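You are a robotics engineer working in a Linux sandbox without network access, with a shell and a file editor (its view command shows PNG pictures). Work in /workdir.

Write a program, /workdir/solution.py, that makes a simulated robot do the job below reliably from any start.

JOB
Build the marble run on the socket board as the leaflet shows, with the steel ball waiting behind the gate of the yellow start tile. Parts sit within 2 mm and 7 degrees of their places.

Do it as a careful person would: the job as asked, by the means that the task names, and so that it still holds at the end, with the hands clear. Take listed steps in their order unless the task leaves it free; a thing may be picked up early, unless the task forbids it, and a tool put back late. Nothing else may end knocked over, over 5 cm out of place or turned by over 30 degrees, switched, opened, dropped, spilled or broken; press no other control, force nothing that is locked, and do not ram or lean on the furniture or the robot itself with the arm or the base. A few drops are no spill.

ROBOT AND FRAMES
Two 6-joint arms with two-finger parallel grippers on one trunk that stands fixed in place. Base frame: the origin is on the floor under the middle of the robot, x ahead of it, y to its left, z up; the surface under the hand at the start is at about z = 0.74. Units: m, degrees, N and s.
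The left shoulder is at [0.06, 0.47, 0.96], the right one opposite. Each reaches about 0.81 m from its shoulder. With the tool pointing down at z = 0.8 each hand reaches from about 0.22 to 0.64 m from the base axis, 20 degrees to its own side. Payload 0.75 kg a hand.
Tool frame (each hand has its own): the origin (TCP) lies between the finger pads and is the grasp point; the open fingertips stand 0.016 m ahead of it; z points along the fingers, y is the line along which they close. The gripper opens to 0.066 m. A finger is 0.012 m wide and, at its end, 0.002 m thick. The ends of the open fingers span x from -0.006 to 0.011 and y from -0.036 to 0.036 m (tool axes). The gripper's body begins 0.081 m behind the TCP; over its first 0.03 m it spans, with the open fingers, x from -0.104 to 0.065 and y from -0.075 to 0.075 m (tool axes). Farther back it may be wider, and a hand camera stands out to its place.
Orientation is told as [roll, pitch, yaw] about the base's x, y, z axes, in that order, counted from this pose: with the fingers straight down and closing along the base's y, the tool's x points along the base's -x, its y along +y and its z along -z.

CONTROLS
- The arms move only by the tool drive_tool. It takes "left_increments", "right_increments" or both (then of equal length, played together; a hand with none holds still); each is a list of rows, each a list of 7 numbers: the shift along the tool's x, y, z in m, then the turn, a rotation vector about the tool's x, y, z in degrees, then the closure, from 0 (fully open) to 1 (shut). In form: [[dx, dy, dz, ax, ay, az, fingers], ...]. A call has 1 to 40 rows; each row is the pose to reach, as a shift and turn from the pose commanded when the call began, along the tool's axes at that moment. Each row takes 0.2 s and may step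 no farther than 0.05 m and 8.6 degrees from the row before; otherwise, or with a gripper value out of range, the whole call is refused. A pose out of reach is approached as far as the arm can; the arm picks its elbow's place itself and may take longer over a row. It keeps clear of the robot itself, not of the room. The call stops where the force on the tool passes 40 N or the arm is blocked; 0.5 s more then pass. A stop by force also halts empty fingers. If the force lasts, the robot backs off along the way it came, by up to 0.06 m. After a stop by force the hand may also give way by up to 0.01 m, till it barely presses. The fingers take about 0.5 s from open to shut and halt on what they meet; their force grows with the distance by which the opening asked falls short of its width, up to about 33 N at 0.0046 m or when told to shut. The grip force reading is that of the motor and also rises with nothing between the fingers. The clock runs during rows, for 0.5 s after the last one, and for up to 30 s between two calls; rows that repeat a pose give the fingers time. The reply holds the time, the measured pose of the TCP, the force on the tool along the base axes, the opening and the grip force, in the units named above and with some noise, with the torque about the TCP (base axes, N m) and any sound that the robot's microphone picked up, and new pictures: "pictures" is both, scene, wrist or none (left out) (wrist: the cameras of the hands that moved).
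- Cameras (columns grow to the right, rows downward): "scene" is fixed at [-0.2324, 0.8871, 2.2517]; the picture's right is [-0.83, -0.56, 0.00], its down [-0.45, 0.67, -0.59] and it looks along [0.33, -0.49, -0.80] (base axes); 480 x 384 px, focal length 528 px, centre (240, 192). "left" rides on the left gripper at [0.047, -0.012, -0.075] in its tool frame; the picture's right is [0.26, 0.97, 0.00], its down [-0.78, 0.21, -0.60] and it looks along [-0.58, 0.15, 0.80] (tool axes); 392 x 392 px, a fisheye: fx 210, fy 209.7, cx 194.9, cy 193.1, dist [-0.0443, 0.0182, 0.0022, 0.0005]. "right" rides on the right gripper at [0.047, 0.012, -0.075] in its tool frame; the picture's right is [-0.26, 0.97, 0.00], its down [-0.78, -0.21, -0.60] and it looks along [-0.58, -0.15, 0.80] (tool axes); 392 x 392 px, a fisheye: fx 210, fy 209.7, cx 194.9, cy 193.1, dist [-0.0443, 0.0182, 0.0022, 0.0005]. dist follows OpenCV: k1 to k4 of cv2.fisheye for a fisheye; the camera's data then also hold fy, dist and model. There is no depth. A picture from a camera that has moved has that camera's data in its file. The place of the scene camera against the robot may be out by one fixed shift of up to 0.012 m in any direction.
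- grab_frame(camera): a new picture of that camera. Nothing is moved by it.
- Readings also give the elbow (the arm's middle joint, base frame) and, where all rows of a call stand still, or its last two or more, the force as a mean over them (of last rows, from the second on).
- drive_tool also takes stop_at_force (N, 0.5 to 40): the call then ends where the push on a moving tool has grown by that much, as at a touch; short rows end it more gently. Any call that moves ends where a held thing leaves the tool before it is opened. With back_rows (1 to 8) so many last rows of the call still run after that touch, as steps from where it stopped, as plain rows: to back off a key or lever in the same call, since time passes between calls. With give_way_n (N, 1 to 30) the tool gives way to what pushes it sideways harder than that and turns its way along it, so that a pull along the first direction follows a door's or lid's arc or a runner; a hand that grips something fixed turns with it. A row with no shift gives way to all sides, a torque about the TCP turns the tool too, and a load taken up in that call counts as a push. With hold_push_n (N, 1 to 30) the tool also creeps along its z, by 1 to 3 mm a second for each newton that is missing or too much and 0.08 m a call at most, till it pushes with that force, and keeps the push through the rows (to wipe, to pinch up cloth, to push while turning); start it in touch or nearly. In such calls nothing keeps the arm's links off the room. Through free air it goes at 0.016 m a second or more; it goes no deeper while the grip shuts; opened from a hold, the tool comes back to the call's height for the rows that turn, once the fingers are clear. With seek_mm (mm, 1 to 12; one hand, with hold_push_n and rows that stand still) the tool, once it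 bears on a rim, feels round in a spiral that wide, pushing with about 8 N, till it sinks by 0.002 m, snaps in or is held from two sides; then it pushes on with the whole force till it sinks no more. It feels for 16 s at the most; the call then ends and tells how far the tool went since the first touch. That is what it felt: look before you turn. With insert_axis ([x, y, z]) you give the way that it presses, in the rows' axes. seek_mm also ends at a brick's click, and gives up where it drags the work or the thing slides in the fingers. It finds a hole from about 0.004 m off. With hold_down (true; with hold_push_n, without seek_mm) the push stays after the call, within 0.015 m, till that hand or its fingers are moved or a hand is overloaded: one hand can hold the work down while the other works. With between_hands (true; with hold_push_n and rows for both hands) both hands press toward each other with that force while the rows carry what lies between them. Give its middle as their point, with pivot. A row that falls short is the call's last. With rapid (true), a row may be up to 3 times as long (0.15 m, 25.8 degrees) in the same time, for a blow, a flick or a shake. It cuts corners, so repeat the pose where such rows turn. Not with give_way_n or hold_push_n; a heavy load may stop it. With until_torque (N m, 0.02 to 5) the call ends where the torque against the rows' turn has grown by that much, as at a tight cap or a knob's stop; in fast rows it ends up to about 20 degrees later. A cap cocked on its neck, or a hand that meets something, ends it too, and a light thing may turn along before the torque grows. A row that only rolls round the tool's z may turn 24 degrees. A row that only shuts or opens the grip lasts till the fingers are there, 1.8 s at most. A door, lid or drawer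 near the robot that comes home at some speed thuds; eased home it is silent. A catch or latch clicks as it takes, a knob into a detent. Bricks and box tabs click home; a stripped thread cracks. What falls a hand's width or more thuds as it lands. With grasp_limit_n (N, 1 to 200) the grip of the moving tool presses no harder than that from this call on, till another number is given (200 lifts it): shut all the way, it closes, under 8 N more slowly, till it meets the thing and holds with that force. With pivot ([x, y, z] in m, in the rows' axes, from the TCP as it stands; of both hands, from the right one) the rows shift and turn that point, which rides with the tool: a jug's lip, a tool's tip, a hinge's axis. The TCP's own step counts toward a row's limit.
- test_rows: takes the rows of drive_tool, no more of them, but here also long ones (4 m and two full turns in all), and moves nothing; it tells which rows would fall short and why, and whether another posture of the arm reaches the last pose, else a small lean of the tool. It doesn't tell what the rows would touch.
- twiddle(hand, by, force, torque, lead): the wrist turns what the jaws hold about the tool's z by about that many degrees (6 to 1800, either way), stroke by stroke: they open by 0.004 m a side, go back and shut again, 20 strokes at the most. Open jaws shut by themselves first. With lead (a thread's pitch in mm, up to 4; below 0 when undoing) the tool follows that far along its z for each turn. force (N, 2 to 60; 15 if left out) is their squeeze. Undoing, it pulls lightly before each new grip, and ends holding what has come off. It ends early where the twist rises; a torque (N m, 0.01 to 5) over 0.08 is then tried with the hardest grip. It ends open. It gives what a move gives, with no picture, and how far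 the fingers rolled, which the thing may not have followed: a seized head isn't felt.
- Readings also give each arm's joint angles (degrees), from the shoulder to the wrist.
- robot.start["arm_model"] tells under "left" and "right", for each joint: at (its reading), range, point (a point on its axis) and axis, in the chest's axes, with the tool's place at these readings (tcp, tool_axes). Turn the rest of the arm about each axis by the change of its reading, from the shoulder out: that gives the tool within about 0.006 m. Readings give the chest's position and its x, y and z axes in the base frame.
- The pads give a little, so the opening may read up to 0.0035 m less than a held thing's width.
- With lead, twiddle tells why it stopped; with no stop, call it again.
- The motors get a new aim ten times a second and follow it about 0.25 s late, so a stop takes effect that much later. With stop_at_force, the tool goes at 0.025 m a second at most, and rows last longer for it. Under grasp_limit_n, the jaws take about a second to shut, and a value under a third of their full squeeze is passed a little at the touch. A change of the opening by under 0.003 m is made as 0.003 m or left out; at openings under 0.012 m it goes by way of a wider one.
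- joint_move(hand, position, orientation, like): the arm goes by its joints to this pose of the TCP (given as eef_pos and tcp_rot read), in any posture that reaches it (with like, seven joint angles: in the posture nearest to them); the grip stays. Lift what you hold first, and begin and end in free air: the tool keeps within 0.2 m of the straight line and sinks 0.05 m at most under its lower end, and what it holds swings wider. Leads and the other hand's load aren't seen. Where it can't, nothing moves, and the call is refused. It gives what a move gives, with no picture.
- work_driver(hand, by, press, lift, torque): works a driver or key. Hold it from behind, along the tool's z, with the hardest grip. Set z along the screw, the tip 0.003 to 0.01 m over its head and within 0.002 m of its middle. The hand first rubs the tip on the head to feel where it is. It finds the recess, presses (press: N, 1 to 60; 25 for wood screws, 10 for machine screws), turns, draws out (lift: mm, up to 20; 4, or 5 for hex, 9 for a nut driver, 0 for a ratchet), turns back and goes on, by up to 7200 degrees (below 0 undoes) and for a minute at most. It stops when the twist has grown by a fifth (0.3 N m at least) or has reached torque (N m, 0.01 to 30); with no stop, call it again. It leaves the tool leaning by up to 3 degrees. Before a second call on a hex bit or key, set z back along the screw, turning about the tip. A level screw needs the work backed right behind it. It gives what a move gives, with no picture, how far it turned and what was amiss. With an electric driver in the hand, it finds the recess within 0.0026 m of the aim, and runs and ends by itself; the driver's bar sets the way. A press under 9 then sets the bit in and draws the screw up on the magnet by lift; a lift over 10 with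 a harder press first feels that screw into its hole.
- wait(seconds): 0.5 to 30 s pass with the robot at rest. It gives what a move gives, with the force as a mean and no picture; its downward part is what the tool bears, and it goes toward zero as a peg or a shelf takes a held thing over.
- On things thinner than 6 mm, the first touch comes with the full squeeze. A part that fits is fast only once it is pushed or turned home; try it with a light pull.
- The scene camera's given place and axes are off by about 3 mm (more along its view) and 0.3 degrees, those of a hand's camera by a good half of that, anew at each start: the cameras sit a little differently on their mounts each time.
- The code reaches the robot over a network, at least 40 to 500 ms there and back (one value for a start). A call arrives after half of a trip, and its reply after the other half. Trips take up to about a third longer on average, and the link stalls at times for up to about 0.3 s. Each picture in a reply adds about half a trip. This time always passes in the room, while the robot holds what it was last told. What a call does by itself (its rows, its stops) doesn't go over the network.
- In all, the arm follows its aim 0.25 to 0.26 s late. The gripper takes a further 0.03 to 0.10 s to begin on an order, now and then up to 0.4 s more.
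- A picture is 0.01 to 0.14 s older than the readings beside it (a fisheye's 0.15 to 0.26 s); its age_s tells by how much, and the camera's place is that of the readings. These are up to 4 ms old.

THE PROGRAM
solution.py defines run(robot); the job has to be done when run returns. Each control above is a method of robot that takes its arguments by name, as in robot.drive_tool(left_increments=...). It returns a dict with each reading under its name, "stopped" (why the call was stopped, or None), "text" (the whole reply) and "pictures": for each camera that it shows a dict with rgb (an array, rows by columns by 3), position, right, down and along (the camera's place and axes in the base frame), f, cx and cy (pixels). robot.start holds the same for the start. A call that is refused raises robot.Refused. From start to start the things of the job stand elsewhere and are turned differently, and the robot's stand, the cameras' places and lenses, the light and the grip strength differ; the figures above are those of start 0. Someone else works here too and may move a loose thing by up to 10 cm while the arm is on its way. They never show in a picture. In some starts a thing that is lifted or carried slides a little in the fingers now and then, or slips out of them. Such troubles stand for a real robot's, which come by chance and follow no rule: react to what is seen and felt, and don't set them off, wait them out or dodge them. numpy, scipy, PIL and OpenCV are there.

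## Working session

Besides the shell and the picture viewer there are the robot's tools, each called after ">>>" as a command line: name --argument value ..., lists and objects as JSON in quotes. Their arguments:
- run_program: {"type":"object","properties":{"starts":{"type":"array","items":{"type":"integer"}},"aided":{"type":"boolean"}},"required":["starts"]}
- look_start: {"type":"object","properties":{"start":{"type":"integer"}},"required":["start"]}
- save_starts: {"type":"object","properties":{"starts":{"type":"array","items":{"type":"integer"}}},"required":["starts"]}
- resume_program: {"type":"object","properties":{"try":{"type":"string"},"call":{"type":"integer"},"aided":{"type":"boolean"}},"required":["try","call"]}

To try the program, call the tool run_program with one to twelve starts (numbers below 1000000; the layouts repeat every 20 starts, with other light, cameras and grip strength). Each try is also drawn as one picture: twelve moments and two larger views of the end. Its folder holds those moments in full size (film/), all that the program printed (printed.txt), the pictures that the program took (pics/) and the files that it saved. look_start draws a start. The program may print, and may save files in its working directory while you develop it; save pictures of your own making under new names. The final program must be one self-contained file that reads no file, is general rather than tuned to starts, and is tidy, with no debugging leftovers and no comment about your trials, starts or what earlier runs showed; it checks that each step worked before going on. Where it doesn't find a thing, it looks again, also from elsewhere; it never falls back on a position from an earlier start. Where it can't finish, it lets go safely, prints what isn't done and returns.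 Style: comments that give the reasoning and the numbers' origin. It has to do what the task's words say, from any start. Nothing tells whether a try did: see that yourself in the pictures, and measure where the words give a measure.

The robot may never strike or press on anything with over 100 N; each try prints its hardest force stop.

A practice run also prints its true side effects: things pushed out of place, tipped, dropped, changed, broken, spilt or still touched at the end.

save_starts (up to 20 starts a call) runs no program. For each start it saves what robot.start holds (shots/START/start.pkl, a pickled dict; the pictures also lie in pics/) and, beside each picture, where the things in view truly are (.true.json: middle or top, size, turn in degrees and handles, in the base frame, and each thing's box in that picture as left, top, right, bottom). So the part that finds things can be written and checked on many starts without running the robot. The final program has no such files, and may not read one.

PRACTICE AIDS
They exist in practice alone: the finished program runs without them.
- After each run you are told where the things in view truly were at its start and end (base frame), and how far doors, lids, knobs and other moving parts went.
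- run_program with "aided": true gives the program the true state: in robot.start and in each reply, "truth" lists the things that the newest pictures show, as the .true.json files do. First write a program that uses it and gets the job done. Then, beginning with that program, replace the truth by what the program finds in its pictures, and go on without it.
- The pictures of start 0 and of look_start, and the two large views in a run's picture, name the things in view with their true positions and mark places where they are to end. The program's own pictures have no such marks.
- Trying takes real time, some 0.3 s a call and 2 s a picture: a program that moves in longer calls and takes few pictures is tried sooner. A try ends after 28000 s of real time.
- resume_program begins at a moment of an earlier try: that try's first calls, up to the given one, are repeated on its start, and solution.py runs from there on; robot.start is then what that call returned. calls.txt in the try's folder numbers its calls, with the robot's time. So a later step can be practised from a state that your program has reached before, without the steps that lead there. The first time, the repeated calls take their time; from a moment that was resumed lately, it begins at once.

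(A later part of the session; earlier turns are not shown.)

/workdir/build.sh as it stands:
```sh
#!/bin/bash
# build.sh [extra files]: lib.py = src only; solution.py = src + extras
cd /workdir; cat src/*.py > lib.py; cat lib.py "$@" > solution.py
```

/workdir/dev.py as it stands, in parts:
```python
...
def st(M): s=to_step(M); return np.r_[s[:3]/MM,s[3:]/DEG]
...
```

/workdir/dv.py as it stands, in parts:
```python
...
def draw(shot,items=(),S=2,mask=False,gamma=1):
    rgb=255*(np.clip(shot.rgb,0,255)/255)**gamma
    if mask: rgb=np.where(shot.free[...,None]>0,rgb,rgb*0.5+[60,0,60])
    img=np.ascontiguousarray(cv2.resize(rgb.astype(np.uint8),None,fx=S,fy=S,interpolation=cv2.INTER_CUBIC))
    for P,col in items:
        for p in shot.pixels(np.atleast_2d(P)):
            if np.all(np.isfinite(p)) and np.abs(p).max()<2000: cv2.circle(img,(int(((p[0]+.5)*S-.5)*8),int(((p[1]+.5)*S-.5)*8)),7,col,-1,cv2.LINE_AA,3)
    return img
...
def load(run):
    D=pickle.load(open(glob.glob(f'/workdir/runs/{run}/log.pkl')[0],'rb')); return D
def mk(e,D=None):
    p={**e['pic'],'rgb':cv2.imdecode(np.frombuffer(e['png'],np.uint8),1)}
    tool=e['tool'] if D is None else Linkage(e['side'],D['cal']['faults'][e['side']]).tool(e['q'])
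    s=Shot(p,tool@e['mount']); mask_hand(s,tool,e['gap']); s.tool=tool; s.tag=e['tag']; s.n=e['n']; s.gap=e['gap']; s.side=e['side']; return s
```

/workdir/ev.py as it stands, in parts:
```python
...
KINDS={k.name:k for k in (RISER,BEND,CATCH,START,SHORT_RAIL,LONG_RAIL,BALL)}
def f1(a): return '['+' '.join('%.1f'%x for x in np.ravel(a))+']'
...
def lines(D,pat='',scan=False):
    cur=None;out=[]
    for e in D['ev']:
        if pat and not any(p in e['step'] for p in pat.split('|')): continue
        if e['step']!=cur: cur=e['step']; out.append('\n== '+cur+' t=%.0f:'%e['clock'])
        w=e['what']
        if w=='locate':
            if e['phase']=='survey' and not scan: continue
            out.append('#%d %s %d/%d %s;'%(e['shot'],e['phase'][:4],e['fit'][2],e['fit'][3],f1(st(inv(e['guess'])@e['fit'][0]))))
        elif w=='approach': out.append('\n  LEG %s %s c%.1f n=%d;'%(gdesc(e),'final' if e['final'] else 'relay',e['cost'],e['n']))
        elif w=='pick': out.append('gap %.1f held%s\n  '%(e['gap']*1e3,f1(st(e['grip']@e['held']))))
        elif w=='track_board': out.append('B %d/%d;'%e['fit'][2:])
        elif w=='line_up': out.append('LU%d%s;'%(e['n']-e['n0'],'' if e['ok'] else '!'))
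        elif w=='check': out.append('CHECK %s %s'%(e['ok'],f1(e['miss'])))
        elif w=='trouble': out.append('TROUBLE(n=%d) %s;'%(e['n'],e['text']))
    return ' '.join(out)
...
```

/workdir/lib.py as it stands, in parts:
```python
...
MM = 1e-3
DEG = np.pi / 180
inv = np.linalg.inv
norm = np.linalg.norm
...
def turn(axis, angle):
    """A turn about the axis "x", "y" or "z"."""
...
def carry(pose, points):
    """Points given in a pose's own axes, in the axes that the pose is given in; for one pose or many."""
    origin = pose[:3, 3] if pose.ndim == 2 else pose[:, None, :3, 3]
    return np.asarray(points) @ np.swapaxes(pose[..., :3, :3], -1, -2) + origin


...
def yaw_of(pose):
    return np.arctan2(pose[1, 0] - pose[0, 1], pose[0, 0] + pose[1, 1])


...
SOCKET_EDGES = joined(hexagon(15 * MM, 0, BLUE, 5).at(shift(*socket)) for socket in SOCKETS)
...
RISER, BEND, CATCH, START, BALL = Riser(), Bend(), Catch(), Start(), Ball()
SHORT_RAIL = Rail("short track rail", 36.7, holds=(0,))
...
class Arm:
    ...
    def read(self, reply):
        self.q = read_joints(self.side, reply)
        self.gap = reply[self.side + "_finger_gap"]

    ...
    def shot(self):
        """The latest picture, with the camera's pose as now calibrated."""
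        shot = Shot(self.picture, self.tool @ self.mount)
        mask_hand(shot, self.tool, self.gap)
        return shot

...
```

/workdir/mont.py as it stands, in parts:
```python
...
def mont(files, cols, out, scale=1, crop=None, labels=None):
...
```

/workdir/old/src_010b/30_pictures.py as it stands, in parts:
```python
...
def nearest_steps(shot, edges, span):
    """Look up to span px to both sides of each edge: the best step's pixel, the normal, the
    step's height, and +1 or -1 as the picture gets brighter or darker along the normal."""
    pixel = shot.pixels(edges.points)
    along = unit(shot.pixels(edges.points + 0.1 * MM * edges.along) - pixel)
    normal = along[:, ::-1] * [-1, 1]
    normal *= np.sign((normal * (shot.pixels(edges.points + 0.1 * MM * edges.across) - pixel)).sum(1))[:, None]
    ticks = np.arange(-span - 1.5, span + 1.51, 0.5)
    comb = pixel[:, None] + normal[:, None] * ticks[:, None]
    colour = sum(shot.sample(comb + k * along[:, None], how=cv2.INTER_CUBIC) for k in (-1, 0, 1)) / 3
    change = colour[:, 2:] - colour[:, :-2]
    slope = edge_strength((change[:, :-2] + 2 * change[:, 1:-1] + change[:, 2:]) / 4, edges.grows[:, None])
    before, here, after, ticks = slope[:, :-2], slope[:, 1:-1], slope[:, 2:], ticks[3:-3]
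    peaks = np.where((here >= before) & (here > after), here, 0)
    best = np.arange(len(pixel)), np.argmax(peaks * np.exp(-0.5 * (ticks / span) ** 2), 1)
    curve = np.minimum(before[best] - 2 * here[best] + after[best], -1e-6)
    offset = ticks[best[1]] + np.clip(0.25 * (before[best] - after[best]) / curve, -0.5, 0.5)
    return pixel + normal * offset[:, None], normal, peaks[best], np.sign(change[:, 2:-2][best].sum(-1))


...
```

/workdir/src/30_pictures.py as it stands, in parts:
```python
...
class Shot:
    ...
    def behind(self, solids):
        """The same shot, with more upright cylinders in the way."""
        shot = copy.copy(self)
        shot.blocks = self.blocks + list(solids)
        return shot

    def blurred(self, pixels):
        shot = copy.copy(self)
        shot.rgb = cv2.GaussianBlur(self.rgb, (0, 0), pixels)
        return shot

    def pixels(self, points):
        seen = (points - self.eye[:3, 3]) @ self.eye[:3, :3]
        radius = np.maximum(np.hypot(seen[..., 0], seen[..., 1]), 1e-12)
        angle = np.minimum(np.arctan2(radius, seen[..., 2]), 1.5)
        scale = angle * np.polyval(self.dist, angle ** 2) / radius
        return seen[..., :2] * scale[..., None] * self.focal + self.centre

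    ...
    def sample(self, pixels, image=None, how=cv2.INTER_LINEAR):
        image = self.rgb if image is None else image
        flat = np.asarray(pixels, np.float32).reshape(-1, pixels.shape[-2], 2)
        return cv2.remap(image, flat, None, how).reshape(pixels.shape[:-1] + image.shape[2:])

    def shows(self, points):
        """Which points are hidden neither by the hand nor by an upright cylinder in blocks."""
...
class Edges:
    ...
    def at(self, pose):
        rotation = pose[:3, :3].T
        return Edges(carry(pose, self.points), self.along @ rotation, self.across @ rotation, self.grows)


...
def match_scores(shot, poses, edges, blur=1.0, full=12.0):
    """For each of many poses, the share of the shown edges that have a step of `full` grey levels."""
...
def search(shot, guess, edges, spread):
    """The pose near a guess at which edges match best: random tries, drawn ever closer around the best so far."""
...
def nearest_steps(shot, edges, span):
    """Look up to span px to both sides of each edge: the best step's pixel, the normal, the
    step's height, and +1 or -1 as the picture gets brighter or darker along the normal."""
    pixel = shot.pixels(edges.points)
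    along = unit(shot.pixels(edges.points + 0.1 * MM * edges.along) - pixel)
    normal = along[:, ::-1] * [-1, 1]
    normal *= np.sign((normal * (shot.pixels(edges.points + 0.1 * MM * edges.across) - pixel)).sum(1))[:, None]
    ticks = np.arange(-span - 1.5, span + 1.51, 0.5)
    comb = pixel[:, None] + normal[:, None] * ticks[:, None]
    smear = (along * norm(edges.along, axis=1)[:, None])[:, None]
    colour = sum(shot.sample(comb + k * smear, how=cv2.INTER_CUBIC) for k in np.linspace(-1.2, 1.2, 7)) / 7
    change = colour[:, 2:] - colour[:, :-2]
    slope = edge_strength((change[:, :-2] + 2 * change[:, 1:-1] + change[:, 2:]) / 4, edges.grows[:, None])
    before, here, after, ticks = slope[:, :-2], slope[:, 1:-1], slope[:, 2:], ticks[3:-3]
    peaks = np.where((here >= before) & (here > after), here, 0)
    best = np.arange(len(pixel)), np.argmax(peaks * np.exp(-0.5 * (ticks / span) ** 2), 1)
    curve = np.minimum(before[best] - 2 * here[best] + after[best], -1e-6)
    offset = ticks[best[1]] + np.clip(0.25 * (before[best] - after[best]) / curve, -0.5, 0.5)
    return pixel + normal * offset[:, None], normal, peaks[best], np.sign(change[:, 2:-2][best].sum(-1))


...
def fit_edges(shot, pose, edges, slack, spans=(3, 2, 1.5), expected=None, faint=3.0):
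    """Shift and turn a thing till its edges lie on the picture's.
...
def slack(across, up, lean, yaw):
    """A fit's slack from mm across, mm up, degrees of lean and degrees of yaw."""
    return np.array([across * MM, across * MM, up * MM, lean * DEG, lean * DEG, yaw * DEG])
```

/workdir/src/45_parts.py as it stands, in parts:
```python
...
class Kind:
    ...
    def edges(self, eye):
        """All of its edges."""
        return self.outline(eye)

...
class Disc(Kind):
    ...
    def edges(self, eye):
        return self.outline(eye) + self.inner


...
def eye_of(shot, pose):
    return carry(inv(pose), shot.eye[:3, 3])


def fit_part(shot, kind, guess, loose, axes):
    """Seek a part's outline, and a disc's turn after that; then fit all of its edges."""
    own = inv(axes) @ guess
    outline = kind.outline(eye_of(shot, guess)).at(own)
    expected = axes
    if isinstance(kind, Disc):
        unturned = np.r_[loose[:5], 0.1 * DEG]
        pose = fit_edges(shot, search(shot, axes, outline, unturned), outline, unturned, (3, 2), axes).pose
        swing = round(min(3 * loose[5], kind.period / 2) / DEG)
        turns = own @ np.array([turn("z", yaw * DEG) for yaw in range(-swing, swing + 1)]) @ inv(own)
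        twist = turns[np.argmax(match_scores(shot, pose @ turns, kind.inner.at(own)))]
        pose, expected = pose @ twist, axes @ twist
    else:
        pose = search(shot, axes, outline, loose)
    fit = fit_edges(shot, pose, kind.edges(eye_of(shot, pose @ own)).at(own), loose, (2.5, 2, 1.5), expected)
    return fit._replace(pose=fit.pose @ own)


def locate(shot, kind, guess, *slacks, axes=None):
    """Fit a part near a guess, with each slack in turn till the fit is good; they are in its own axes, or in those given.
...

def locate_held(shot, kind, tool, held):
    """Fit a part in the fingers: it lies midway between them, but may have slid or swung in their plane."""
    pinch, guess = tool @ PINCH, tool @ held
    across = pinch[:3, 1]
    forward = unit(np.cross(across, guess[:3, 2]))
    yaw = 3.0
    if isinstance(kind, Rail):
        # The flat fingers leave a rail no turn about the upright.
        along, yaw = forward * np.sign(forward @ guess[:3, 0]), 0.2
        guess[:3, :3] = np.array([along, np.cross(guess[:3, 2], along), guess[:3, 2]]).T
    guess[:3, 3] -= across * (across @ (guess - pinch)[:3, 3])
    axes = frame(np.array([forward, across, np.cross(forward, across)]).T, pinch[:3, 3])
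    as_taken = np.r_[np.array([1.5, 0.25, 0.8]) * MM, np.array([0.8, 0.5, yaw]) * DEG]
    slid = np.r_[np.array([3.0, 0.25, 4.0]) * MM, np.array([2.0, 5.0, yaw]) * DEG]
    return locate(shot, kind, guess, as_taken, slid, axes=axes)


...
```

```bash
cd /workdir; python3 - <<'E'
def sub(path, a, b):
    s=open(path).read(); assert s.count(a)==1,(path,a,s.count(a)); open(path,'w').write(s.replace(a,b))
sub('src/30_pictures.py','''    smear = (along * norm(edges.along, axis=1)[:, None])[:, None]
    colour = sum(shot.sample(comb + k * smear, how=cv2.INTER_CUBIC) for k in np.linspace(-1.2, 1.2, 7)) / 7
''','''    colour = sum(shot.sample(comb + k * along[:, None], how=cv2.INTER_CUBIC) for k in (-1, 0, 1)) / 3
''')
sub('src/45_parts.py','''    as_taken = np.r_[np.array([1.5, 0.25, 0.8]) * MM, np.array([0.8, 0.5, yaw]) * DEG]
    slid = np.r_[np.array([3.0, 0.25, 4.0]) * MM, np.array([2.0, 5.0, yaw]) * DEG]
    return locate(shot, kind, guess, as_taken, slid, axes=axes)
''','''    return locate(shot, kind, guess, np.array([3 * MM, 0.25 * MM, 3 * MM, 2 * DEG, 4 * DEG, yaw * DEG]), axes=axes)
''')
sub('src/45_parts.py','    yaw = 3.0\n','    yaw = 6.0\n')
E
./build.sh dev.py; cat > t6.py <<'E'
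from ev import *
import time
for r in ('010_start20','010_start25','010_start26'):
    D=load(r); out={}; t0=time.time()
    for e in D['ev']:
        if e['what']=='approach': held=None
        if e['what']!='locate' or e['phase']=='survey': continue
        s=mk(D['shots'][e['shot']]); kind=KINDS[e['kind']]; s=s.behind(e['blocks'])
        if e['phase'] in('pick','insert','put_down'):
            if held is None: held=inv(s.tool)@e['guess']
            f=locate_held(s,kind,s.tool,held); held=inv(s.tool)@f.pose; ph='held'
        elif e['phase']=='approach': f=locate(s,kind,e['guess'],slack(3,1.5,2,10 if isinstance(kind,Disc) else 3)); ph='appr'
        else: f=locate(s,kind,e['guess'],slack(2,2.5,4,5 if isinstance(kind,Disc) else 2)); ph='chk'
        d=st(inv(e['fit'][0])@f.pose); out.setdefault((ph,kind.name),[]).append(np.r_[d,f.matched/f.shown])
        if ph!='held' and (norm(d[:3])>1.5 or norm(d[3:])>2.5) or f.matched<.7*f.shown: print('  ',ph,e['shot'],kind.name,f.matched,f.shown,'old',e['fit'][2:],'vs old',f1(d),'vs guess',f1(st(inv(e['guess'])@f.pose)))
    print(r,time.time()-t0)
    for k,v in sorted(out.items()): v=np.array(v); print('    ',k,len(v),'med|d|',f1(np.median(np.abs(v[:,:6]),0)),'minshare %.2f'%v[:,6].min())
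E
python3 t6.py
```

```text
   held 81 white bend tile 39 68 old (69, 72) vs old [0.2 0.5 -1.3 -5.6 2.0 -0.8] vs guess [0.1 0.5 -1.4 -5.3 2.4 -0.9]
   held 94 yellow start tile 42 83 old (79, 83) vs old [-0.6 0.5 -0.4 -2.6 -5.0 -1.3] vs guess [-1.2 0.6 0.1 -3.6 -3.9 -1.8]
010_start20 7.9828855991363525
     ('appr', 'long track rail') 1 med|d| [0.6 0.5 1.2 1.6 1.0 0.7] minshare 0.83
     ('appr', 'orange catch tile') 1 med|d| [0.0 0.1 0.2 0.3 0.1 0.0] minshare 1.00
     ('appr', 'teal riser') 10 med|d| [0.1 0.1 0.2 0.2 0.4 0.4] minshare 0.92
     ('appr', 'white bend tile') 3 med|d| [0.4 0.0 0.5 0.1 0.0 0.0] minshare 0.99
     ('appr', 'yellow start tile') 2 med|d| [0.3 0.1 0.6 0.0 0.1 0.0] minshare 0.94
     ('chk', 'orange catch tile') 1 med|d| [0.2 0.5 1.1 1.2 0.3 0.3] minshare 0.97
     ('chk', 'teal riser') 8 med|d| [0.1 0.1 0.2 0.3 0.3 0.2] minshare 0.83
     ('chk', 'white bend tile') 2 med|d| [0.2 0.2 0.4 0.3 0.4 0.0] minshare 0.95
     ('chk', 'yellow start tile') 1 med|d| [0.5 0.2 0.8 0.0 0.2 0.0] minshare 0.87
     ('held', 'long track rail') 2 med|d| [0.4 1.5 0.2 1.7 0.1 0.6] minshare 0.74
     ('held', 'orange catch tile') 5 med|d| [0.1 0.7 1.2 0.8 0.9 0.3] minshare 0.95
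     ('held', 'teal riser') 29 med|d| [0.2 0.2 0.4 0.4 0.3 0.4] minshare 0.79
     ('held', 'white bend tile') 9 med|d| [0.3 0.0 0.3 0.1 0.1 0.1] minshare 0.57
     ('held', 'yellow start tile') 6 med|d| [0.4 0.1 0.5 0.1 0.2 0.1] minshare 0.51
   held 86 yellow start tile 51 78 old (78, 86) vs old [-0.9 0.8 0.6 -1.1 -3.3 6.7] vs guess [-1.0 0.8 0.7 -1.3 -3.4 6.7]
010_start25 6.817993640899658
     ('appr', 'long track rail') 1 med|d| [0.1 0.1 0.6 1.3 0.5 0.1] minshare 0.89
     ('appr', 'orange catch tile') 1 med|d| [0.1 0.2 0.3 0.4 0.1 0.1] minshare 1.00
     ('appr', 'teal riser') 9 med|d| [0.1 0.0 0.2 0.2 0.5 0.1] minshare 0.95
     ('appr', 'white bend tile') 3 med|d| [0.1 0.3 0.7 0.2 0.1 0.0] minshare 0.99
     ('appr', 'yellow start tile') 2 med|d| [0.1 0.2 0.5 0.1 0.1 0.1] minshare 0.91
     ('chk', 'orange catch tile') 1 med|d| [0.1 0.6 1.2 1.5 0.3 0.1] minshare 0.99
     ('chk', 'teal riser') 8 med|d| [0.1 0.1 0.2 0.4 0.3 0.2] minshare 0.87
     ('chk', 'white bend tile') 2 med|d| [0.1 0.4 0.7 0.3 0.2 0.0] minshare 0.99
     ('chk', 'yellow start tile') 1 med|d| [0.4 0.3 0.8 0.9 0.2 0.7] minshare 0.79
     ('held', 'long track rail') 2 med|d| [0.2 0.2 0.9 2.8 1.0 2.8] minshare 0.81
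     ('held', 'orange catch tile') 3 med|d| [0.0 0.3 0.6 0.5 0.1 0.1] minshare 0.95
     ('held', 'teal riser') 31 med|d| [0.2 0.1 0.4 0.3 0.3 0.4] minshare 0.78
     ('held', 'white bend tile') 9 med|d| [0.1 0.1 0.4 0.4 0.3 0.0] minshare 0.93
     ('held', 'yellow start tile') 5 med|d| [0.2 0.2 0.5 0.5 0.1 0.0] minshare 0.65
   chk 92 white bend tile 55 78 old (79, 82) vs old [0.1 -2.2 0.8 5.1 -1.7 1.0] vs guess [-0.1 -2.1 1.2 4.7 -2.5 0.6]
   chk 108 white bend tile 74 74 old (61, 82) vs old [-1.1 -1.7 2.1 0.6 -3.4 -3.2] vs guess [-0.2 -0.2 0.8 -0.2 -0.5 -0.3]
   appr 115 short track rail 67 76 old (53, 56) vs old [0.1 0.1 0.7 1.0 2.8 -1.0] vs guess [-0.5 -1.1 0.0 0.9 0.7 -0.0]
   held 116 short track rail 44 63 old (35, 45) vs old [0.1 0.1 0.0 4.6 1.2 0.1] vs guess [0.0 0.0 0.9 1.9 0.4 -0.0]
   chk 123 short track rail 51 56 old (21, 42) vs old [3.1 -2.8 1.2 -1.5 -9.1 -1.9] vs guess [-0.6 2.2 -1.1 -3.5 -5.1 1.9]
   appr 124 short track rail 33 48 old (19, 47) vs old [7.0 -9.5 1.8 0.9 -3.7 1.4] vs guess [-0.0 -4.0 -0.3 1.5 -1.7 -4.0]
   held 128 short track rail 44 65 old (37, 44) vs old [0.0 0.2 1.4 -1.4 3.3 -0.9] vs guess [-0.1 0.1 0.7 -1.0 2.1 -0.4]
   held 133 short track rail 43 64 old (34, 43) vs old [0.1 -2.7 -2.3 9.5 2.9 -1.2] vs guess [0.8 -3.1 -3.2 6.9 -1.5 0.5]
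   chk 136 short track rail 27 60 old (17, 48) vs old [1.2 4.2 0.8 1.1 -1.3 4.9] vs guess [0.0 2.8 0.4 -1.4 1.2 -0.7]
   appr 207 short track rail 53 76 old (42, 60) vs old [-0.2 0.6 2.8 0.6 -2.9 0.1] vs guess [-0.0 -0.2 2.1 -0.3 -2.6 -2.5]
010_start26 11.248483419418335
     ('appr', 'orange catch tile') 2 med|d| [0.1 0.1 0.3 0.1 0.1 0.1] minshare 0.99
     ('appr', 'short track rail') 4 med|d| [0.1 0.4 1.3 0.9 2.8 1.0] minshare 0.69
     ('appr', 'teal riser') 12 med|d| [0.1 0.1 0.2 0.3 0.3 0.2] minshare 0.95
     ('appr', 'white bend tile') 4 med|d| [0.1 0.3 0.6 0.2 0.1 0.1] minshare 0.94
     ('appr', 'yellow start tile') 1 med|d| [0.3 0.1 0.2 0.2 0.2 0.1] minshare 0.97
     ('chk', 'orange catch tile') 1 med|d| [0.2 0.5 1.1 0.7 0.4 0.0] minshare 0.99
     ('chk', 'short track rail') 2 med|d| [2.2 3.5 1.0 1.3 5.2 3.4] minshare 0.45
     ('chk', 'teal riser') 8 med|d| [0.1 0.2 0.2 0.5 0.2 0.4] minshare 0.84
     ('chk', 'white bend tile') 3 med|d| [0.2 1.7 0.8 0.6 1.7 1.0] minshare 0.71
     ('chk', 'yellow start tile') 1 med|d| [0.6 0.2 0.5 0.4 0.6 0.1] minshare 0.88
     ('held', 'orange catch tile') 5 med|d| [0.2 0.3 0.5 0.7 0.2 0.2] minshare 0.93
     ('held', 'short track rail') 15 med|d| [0.6 2.7 3.6 8.7 2.6 1.1] minshare 0.67
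     ('held', 'teal riser') 43 med|d| [0.3 0.2 0.4 0.2 0.2 0.6] minshare 0.73
     ('held', 'white bend tile') 13 med|d| [0.1 0.2 0.2 0.3 0.4 0.2] minshare 0.87
     ('held', 'yellow start tile') 3 med|d| [0.8 0.2 0.4 0.4 0.2 0.4] minshare 0.89
```

```bash
cd /workdir; python3 - <<'E'
s=open('src/45_parts.py').read()
i=s.index('def fit_part(');j=s.index('def locate_held(')
s=s[:i]+'''def fits_near(shot, kind, guess, loose, axes):
    """Yield fits of a part: a disc's from the guess itself, then anything's from a search around it."""
    own = inv(axes) @ guess

    def settle(pose):
        expected = axes
        if isinstance(kind, Disc):
            outline = kind.outline(eye_of(shot, pose @ own)).at(own)
            pose = fit_edges(shot, pose, outline, np.r_[loose[:5], 0.1 * DEG], (3, 2)).pose
            swing = round(min(3 * loose[5], kind.period / 2) / DEG)
            turns = own @ np.array([turn("z", yaw * DEG) for yaw in range(-swing, swing + 1)]) @ inv(own)
            pose = pose @ turns[np.argmax(match_scores(shot, pose @ turns, kind.inner.at(own)))]
            expected = axes @ own @ turn("z", yaw_of(inv(guess) @ pose @ own)) @ inv(own)
        fit = fit_edges(shot, pose, kind.edges(eye_of(shot, pose @ own)).at(own), loose, (2.5, 2, 1.5), expected)
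        return fit._replace(pose=fit.pose @ own)

    if isinstance(kind, Disc):
        yield settle(axes)
    yield settle(search(shot, axes, kind.edges(eye_of(shot, guess)).at(own), loose))


def locate(shot, kind, guess, *slacks, axes=None):
    """Fit a part near a guess, with each slack in turn till the fit is good; they are in its own axes, or in those given.

    One picture tells little about the distance along the line of sight, so a fit from farther off has to be clearly better.
    """
    if kind.blur:
        shot = shot.blurred(kind.blur * shot.focal[0] / norm(eye_of(shot, guess)))
    best = None
    for loose in slacks:
        for fit in fits_near(shot, kind, guess, loose * kind.freedom, guess if axes is None else axes):
            if best is None or 3 * fit.matched - fit.shown > 3 * best.matched - 0.85 * best.shown:
                best = fit
            if best.matched > 0.88 * best.shown:
                return best
    return best


'''+s[j:]
open('src/45_parts.py','w').write(s)
E
./build.sh dev.py; python3 t6.py | grep -v "^     ('\(appr\|chk\)"
```

```text
010_start20 4.447728395462036
     ('held', 'long track rail') 2 med|d| [0.4 1.5 0.2 1.7 0.1 0.6] minshare 0.74
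     ('held', 'orange catch tile') 5 med|d| [0.1 0.7 1.2 0.8 0.9 0.3] minshare 0.95
     ('held', 'teal riser') 29 med|d| [0.2 0.2 0.4 0.4 0.3 0.5] minshare 0.79
     ('held', 'white bend tile') 9 med|d| [0.3 0.0 0.3 0.1 0.1 0.1] minshare 0.86
     ('held', 'yellow start tile') 6 med|d| [0.3 0.1 0.4 0.0 0.2 0.0] minshare 0.83
010_start25 2.723374128341675
     ('held', 'long track rail') 2 med|d| [0.2 0.2 0.9 2.8 1.0 2.8] minshare 0.81
     ('held', 'orange catch tile') 3 med|d| [0.0 0.3 0.6 0.5 0.1 0.1] minshare 0.95
     ('held', 'teal riser') 31 med|d| [0.2 0.1 0.4 0.3 0.3 0.4] minshare 0.78
     ('held', 'white bend tile') 9 med|d| [0.1 0.1 0.4 0.4 0.3 0.0] minshare 0.93
     ('held', 'yellow start tile') 5 med|d| [0.2 0.2 0.5 0.2 0.1 0.1] minshare 0.88
   chk 108 white bend tile 74 74 old (61, 82) vs old [-1.1 -1.7 2.0 0.6 -3.4 -3.2] vs guess [-0.2 -0.2 0.8 -0.2 -0.5 -0.3]
   appr 115 short track rail 67 76 old (53, 56) vs old [0.1 0.1 0.7 1.0 2.8 -1.0] vs guess [-0.5 -1.1 0.0 0.9 0.7 -0.0]
   held 116 short track rail 44 63 old (35, 45) vs old [0.1 0.1 0.0 4.6 1.2 0.1] vs guess [0.0 0.0 0.9 1.9 0.4 -0.0]
   chk 123 short track rail 51 56 old (21, 42) vs old [3.1 -2.8 1.2 -1.5 -9.1 -1.9] vs guess [-0.6 2.2 -1.1 -3.5 -5.1 1.9]
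   appr 124 short track rail 33 48 old (19, 47) vs old [7.0 -9.5 1.8 0.9 -3.7 1.4] vs guess [-0.0 -4.0 -0.3 1.5 -1.7 -4.0]
   held 128 short track rail 44 65 old (37, 44) vs old [0.0 0.2 1.4 -1.4 3.3 -0.9] vs guess [-0.1 0.1 0.7 -1.0 2.1 -0.4]
   held 133 short track rail 43 64 old (34, 43) vs old [0.1 -2.7 -2.3 9.5 2.9 -1.2] vs guess [0.8 -3.1 -3.2 6.9 -1.5 0.5]
   chk 136 short track rail 27 60 old (17, 48) vs old [1.2 4.2 0.8 1.1 -1.3 4.9] vs guess [0.0 2.8 0.4 -1.4 1.2 -0.7]
   appr 207 short track rail 53 76 old (42, 60) vs old [-0.2 0.6 2.8 0.6 -2.9 0.1] vs guess [-0.0 -0.2 2.1 -0.3 -2.6 -2.5]
010_start26 8.154583930969238
     ('held', 'orange catch tile') 5 med|d| [0.2 0.2 0.5 0.6 0.2 0.1] minshare 0.94
     ('held', 'short track rail') 15 med|d| [0.6 2.7 3.6 8.7 2.6 1.1] minshare 0.67
     ('held', 'teal riser') 43 med|d| [0.3 0.2 0.4 0.2 0.2 0.6] minshare 0.73
     ('held', 'white bend tile') 13 med|d| [0.1 0.2 0.2 0.3 0.4 0.2] minshare 0.87
     ('held', 'yellow start tile') 3 med|d| [0.8 0.3 0.4 0.4 0.2 0.3] minshare 0.89
```

```bash
cd /workdir; cat > t5.py <<'E'
from ev import *
D=load('010_start26'); ims=[]
for k in (123,124):
    e=[e for e in D['ev'] if e['what']=='locate' and e['shot']==123][0]; tb=[e for e in D['ev'] if e['what']=='track_board' and e['shot']==123][0]
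    s=mk(D['shots'][k]); kind=SHORT_RAIL
    f=locate(s,kind,e['guess'],slack(2,2.5,4,2)); print(f.matched,f.shown,f1(st(inv(e['guess'])@f.pose)))
    it=[]
    for P,c in ((f.pose,(255,0,0)),(e['guess'],(0,255,0))):
        p=carry(P,kind.edges(eye_of(s,P)).points); it.append((p[s.shows(p)],c))
    ims.append(draw(s,[],7)[400:1500,900:1500]); ims.append(draw(s,it,7)[400:1500,900:1500])
mont(ims[:3],3,'v/a.png')
print(f1(st(inv(e['guess'])@tb['board']@inv(D['ev'][[i for i,x in enumerate(D['ev']) if x['what']=='track_board' and x['shot']==122][0]]['board'])@e['guess'])))
print(f1(st(e['guess'])))
E
python3 t5.py
```

```text
58 72 [-1.1 2.6 1.2 -2.0 -3.2 1.7]
44 76 [-2.4 1.4 -1.0 -4.5 1.1 -0.6]
[-0.0 -0.2 0.1 0.2 0.0 -0.1]
[514.0 -27.5 795.3 -11.9 1.9 158.1]
```

View /workdir/v/a.png

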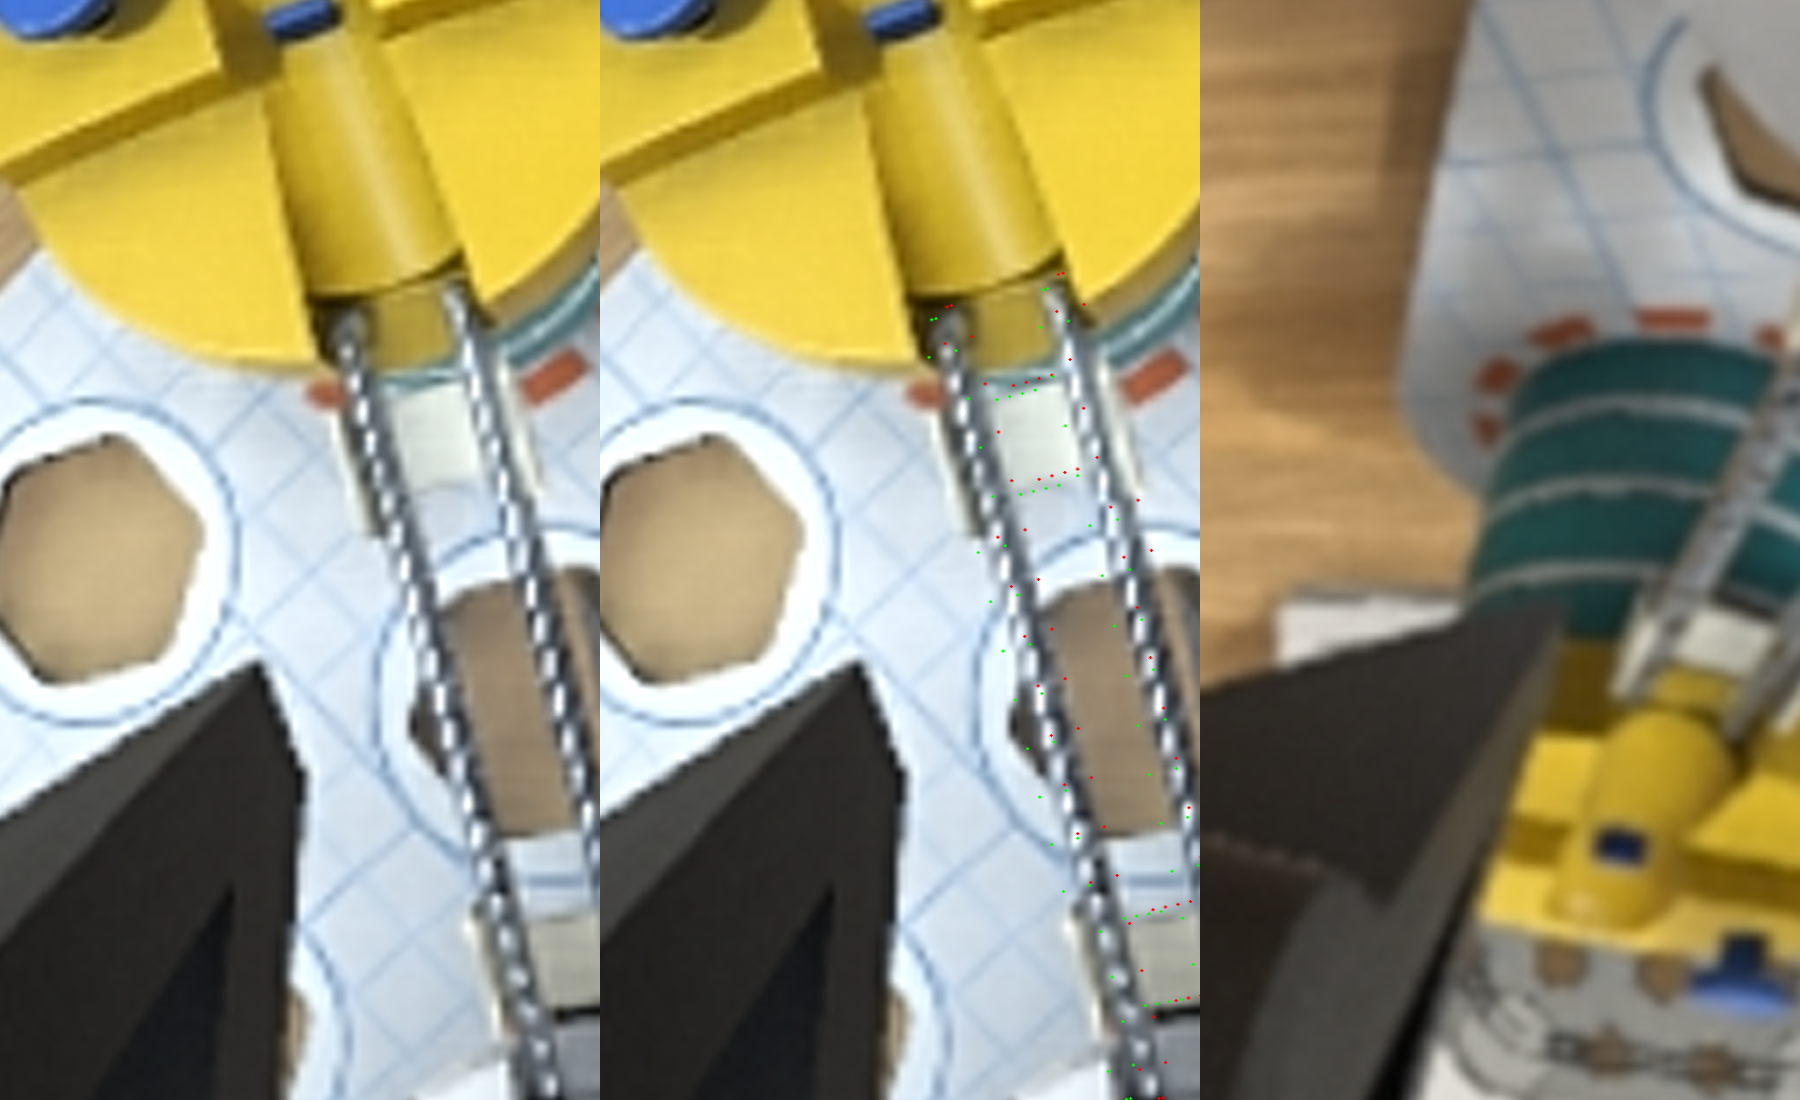

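```bash
cd /workdir; cat > t5.py <<'E'
from ev import *
D=load('010_start26'); ims=[]
k=123
e=[e for e in D['ev'] if e['what']=='locate' and e['shot']==123][0]
s=mk(D['shots'][k]); kind=SHORT_RAIL
f=locate(s,kind,e['guess'],slack(2,2.5,4,2))
b=s.blurred(kind.blur * s.focal[0] / norm(eye_of(s,e['guess'])))
for P in (e['guess'],f.pose):
    for sh in (s,b):
        x,y=np.meshgrid(np.arange(-12,12.01,.1),np.arange(-42,42,.1)); pts=carry(P,np.dstack([y,x,0*x])*MM)
        im=np.ascontiguousarray(np.clip(sh.sample(sh.pixels(pts),how=cv2.INTER_CUBIC),0,255).astype(np.uint8))
        for v in (-6.2,-3.8,3.8,6.2): im[::6,int(120+v*10)]=(255,0,0)
        for v in (-36.7,-28.4,-19.7,19.7,28.4,36.7): im[int(420+v*10),::6]=(255,0,0)
        ims.append(im)
mont(ims,4,'v/a.png'); print(eye_of(s,e['guess']))
E
python3 t5.py
```

```text
[-0.02  0.02  0.12]
```

View /workdir/v/a.png

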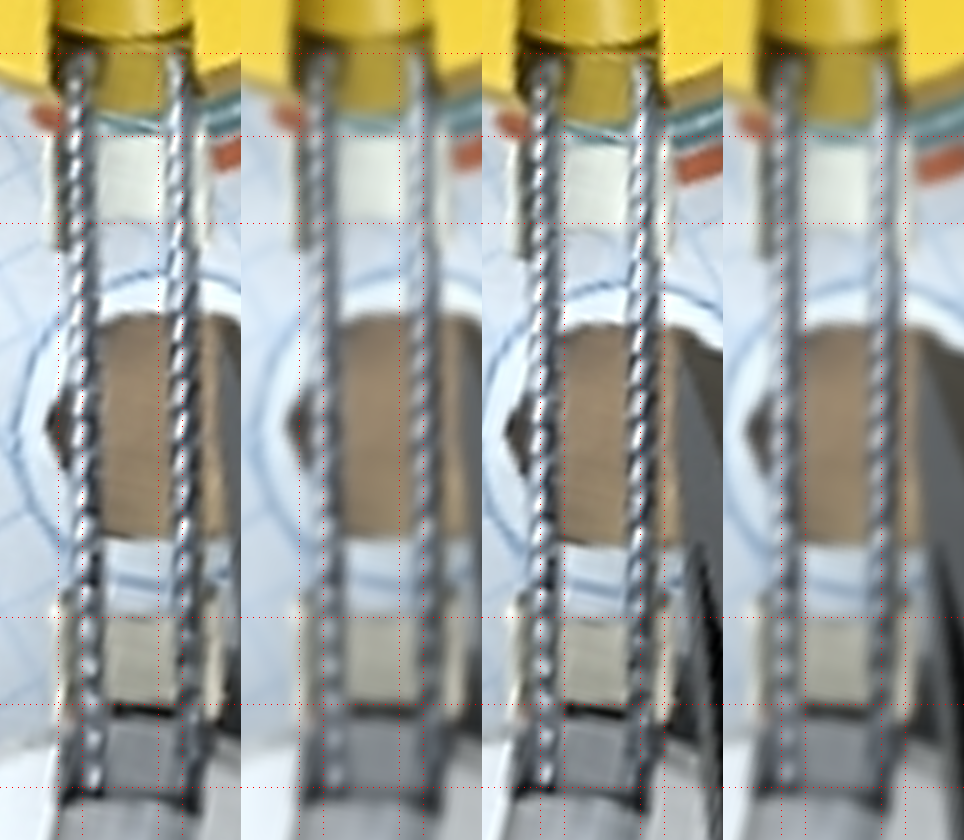

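```bash
cd /workdir; cat > t5.py <<'E'
from ev import *
D=load('010_start26'); ims=[]
for k in (117,122,123):
    tb=[e for e in D['ev'] if e['what']=='track_board' and e['shot']==k][0]
    s=mk(D['shots'][k]); B=tb['board']; it=[]
    p=carry(B,SOCKET_EDGES.points); it.append((p[s.shows(p)],(255,0,0)))
    for n,kind in (('the yellow start tile of tower 1',START),('the white bend tile of tower 2',BEND)):
        P=B@tb['built'][n]; p=carry(P,kind.edges(eye_of(s,P)).points); it.append((p[s.shows(p)],(0,160,0)))
        f=locate(s,kind,P,slack(2,1,1,2)); print(k,n,f1(st(tb['built'][n])),f.matched,f.shown,f1((f.pose-P)[:3,3]*1e3),f1(st(inv(P)@f.pose)[3:]))
    print(f1(st(B)),tb['fit'][2:])
    ims.append(draw(s,it,4)[0:1100,420:1100])
mont(ims[:3],3,'v/a.png')
E
python3 t5.py
```

```text
117 the yellow start tile of tower 1 [-149.8 -51.5 40.0 0.0 0.0 60.9] 84 91 [-0.6 -0.2 0.9] [0.4 0.5 -0.0]
117 the white bend tile of tower 2 [-89.8 51.7 30.0 0.0 0.0 179.5] 41 43 [-0.8 0.8 -0.2] [0.3 -0.4 -1.1]
[496.0 92.0 755.8 0.1 -0.3 98.5] (136, 143)
122 the yellow start tile of tower 1 [-149.8 -51.5 40.0 0.0 0.0 60.9] 83 91 [0.4 -0.5 -0.4] [0.4 0.1 1.9]
122 the white bend tile of tower 2 [-89.8 51.7 30.0 0.0 0.0 179.5] 40 41 [0.1 0.4 0.5] [-0.4 -0.1 -6.0]
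[495.3 91.2 756.9 0.1 -0.2 99.1] (129, 187)
123 the yellow start tile of tower 1 [-149.8 -51.5 40.0 0.0 0.0 60.9] 90 93 [0.4 -0.7 -0.4] [0.4 0.0 2.1]
123 the white bend tile of tower 2 [-89.8 51.7 30.0 0.0 0.0 179.5] 59 60 [0.1 0.1 0.7] [-0.3 -0.3 -6.0]
[495.6 91.4 756.7 0.1 -0.1 99.0] (168, 228)
```

View /workdir/v/a.png

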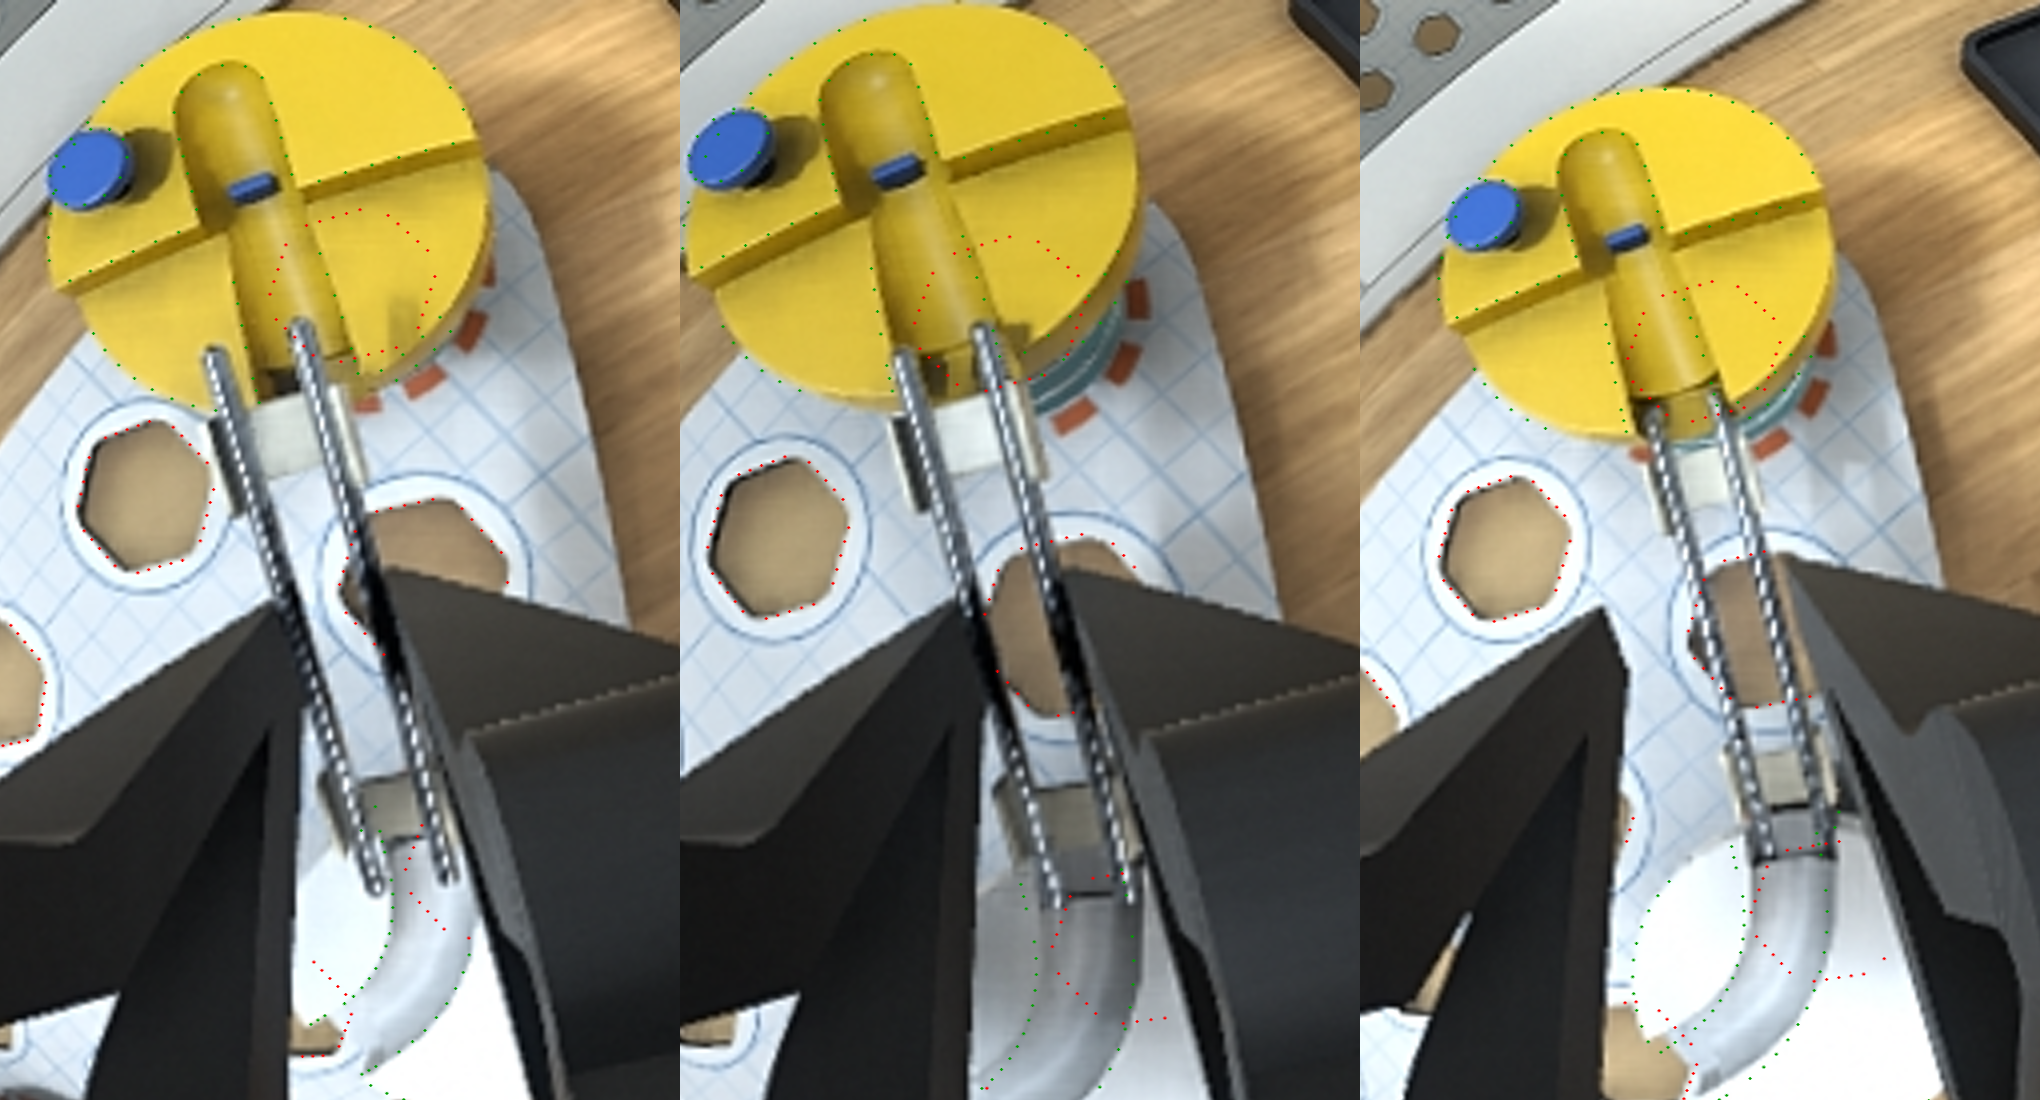

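```bash
cd /workdir; cat > t5.py <<'E'
from ev import *
ims=[]
for r,ks in (('010_start26',(137,138,139,140,142,147)),('010_start25',(101,102))):
    D=load(r)
    for k in ks:
        s=mk(D['shots'][k]); ims.append(draw(s,[],1.25))
mont(ims,4,'v/a.png')
for r in ('010_start20','010_start25','010_start26'):
    D=load(r); print(r,[k for k,e in enumerate(D['shots']) if e['tag'][1]=='survey'][:24])
E
python3 t5.py
```

```text
010_start20 [14, 15, 16, 28, 29, 30, 31, 68, 83, 84, 85, 105, 106, 107, 108, 109, 110, 111, 112, 113, 114, 115, 116, 117]
010_start25 [14, 15, 16, 65, 88, 89, 90, 99, 100, 101, 102, 103, 104, 105, 106, 107, 108, 109, 110, 111, 112, 113, 114, 115]
010_start26 [14, 15, 16, 80, 114, 125, 126, 137, 138, 139, 140, 141, 142, 143, 144, 145, 146, 147, 148, 149, 150, 151, 152, 153]
```

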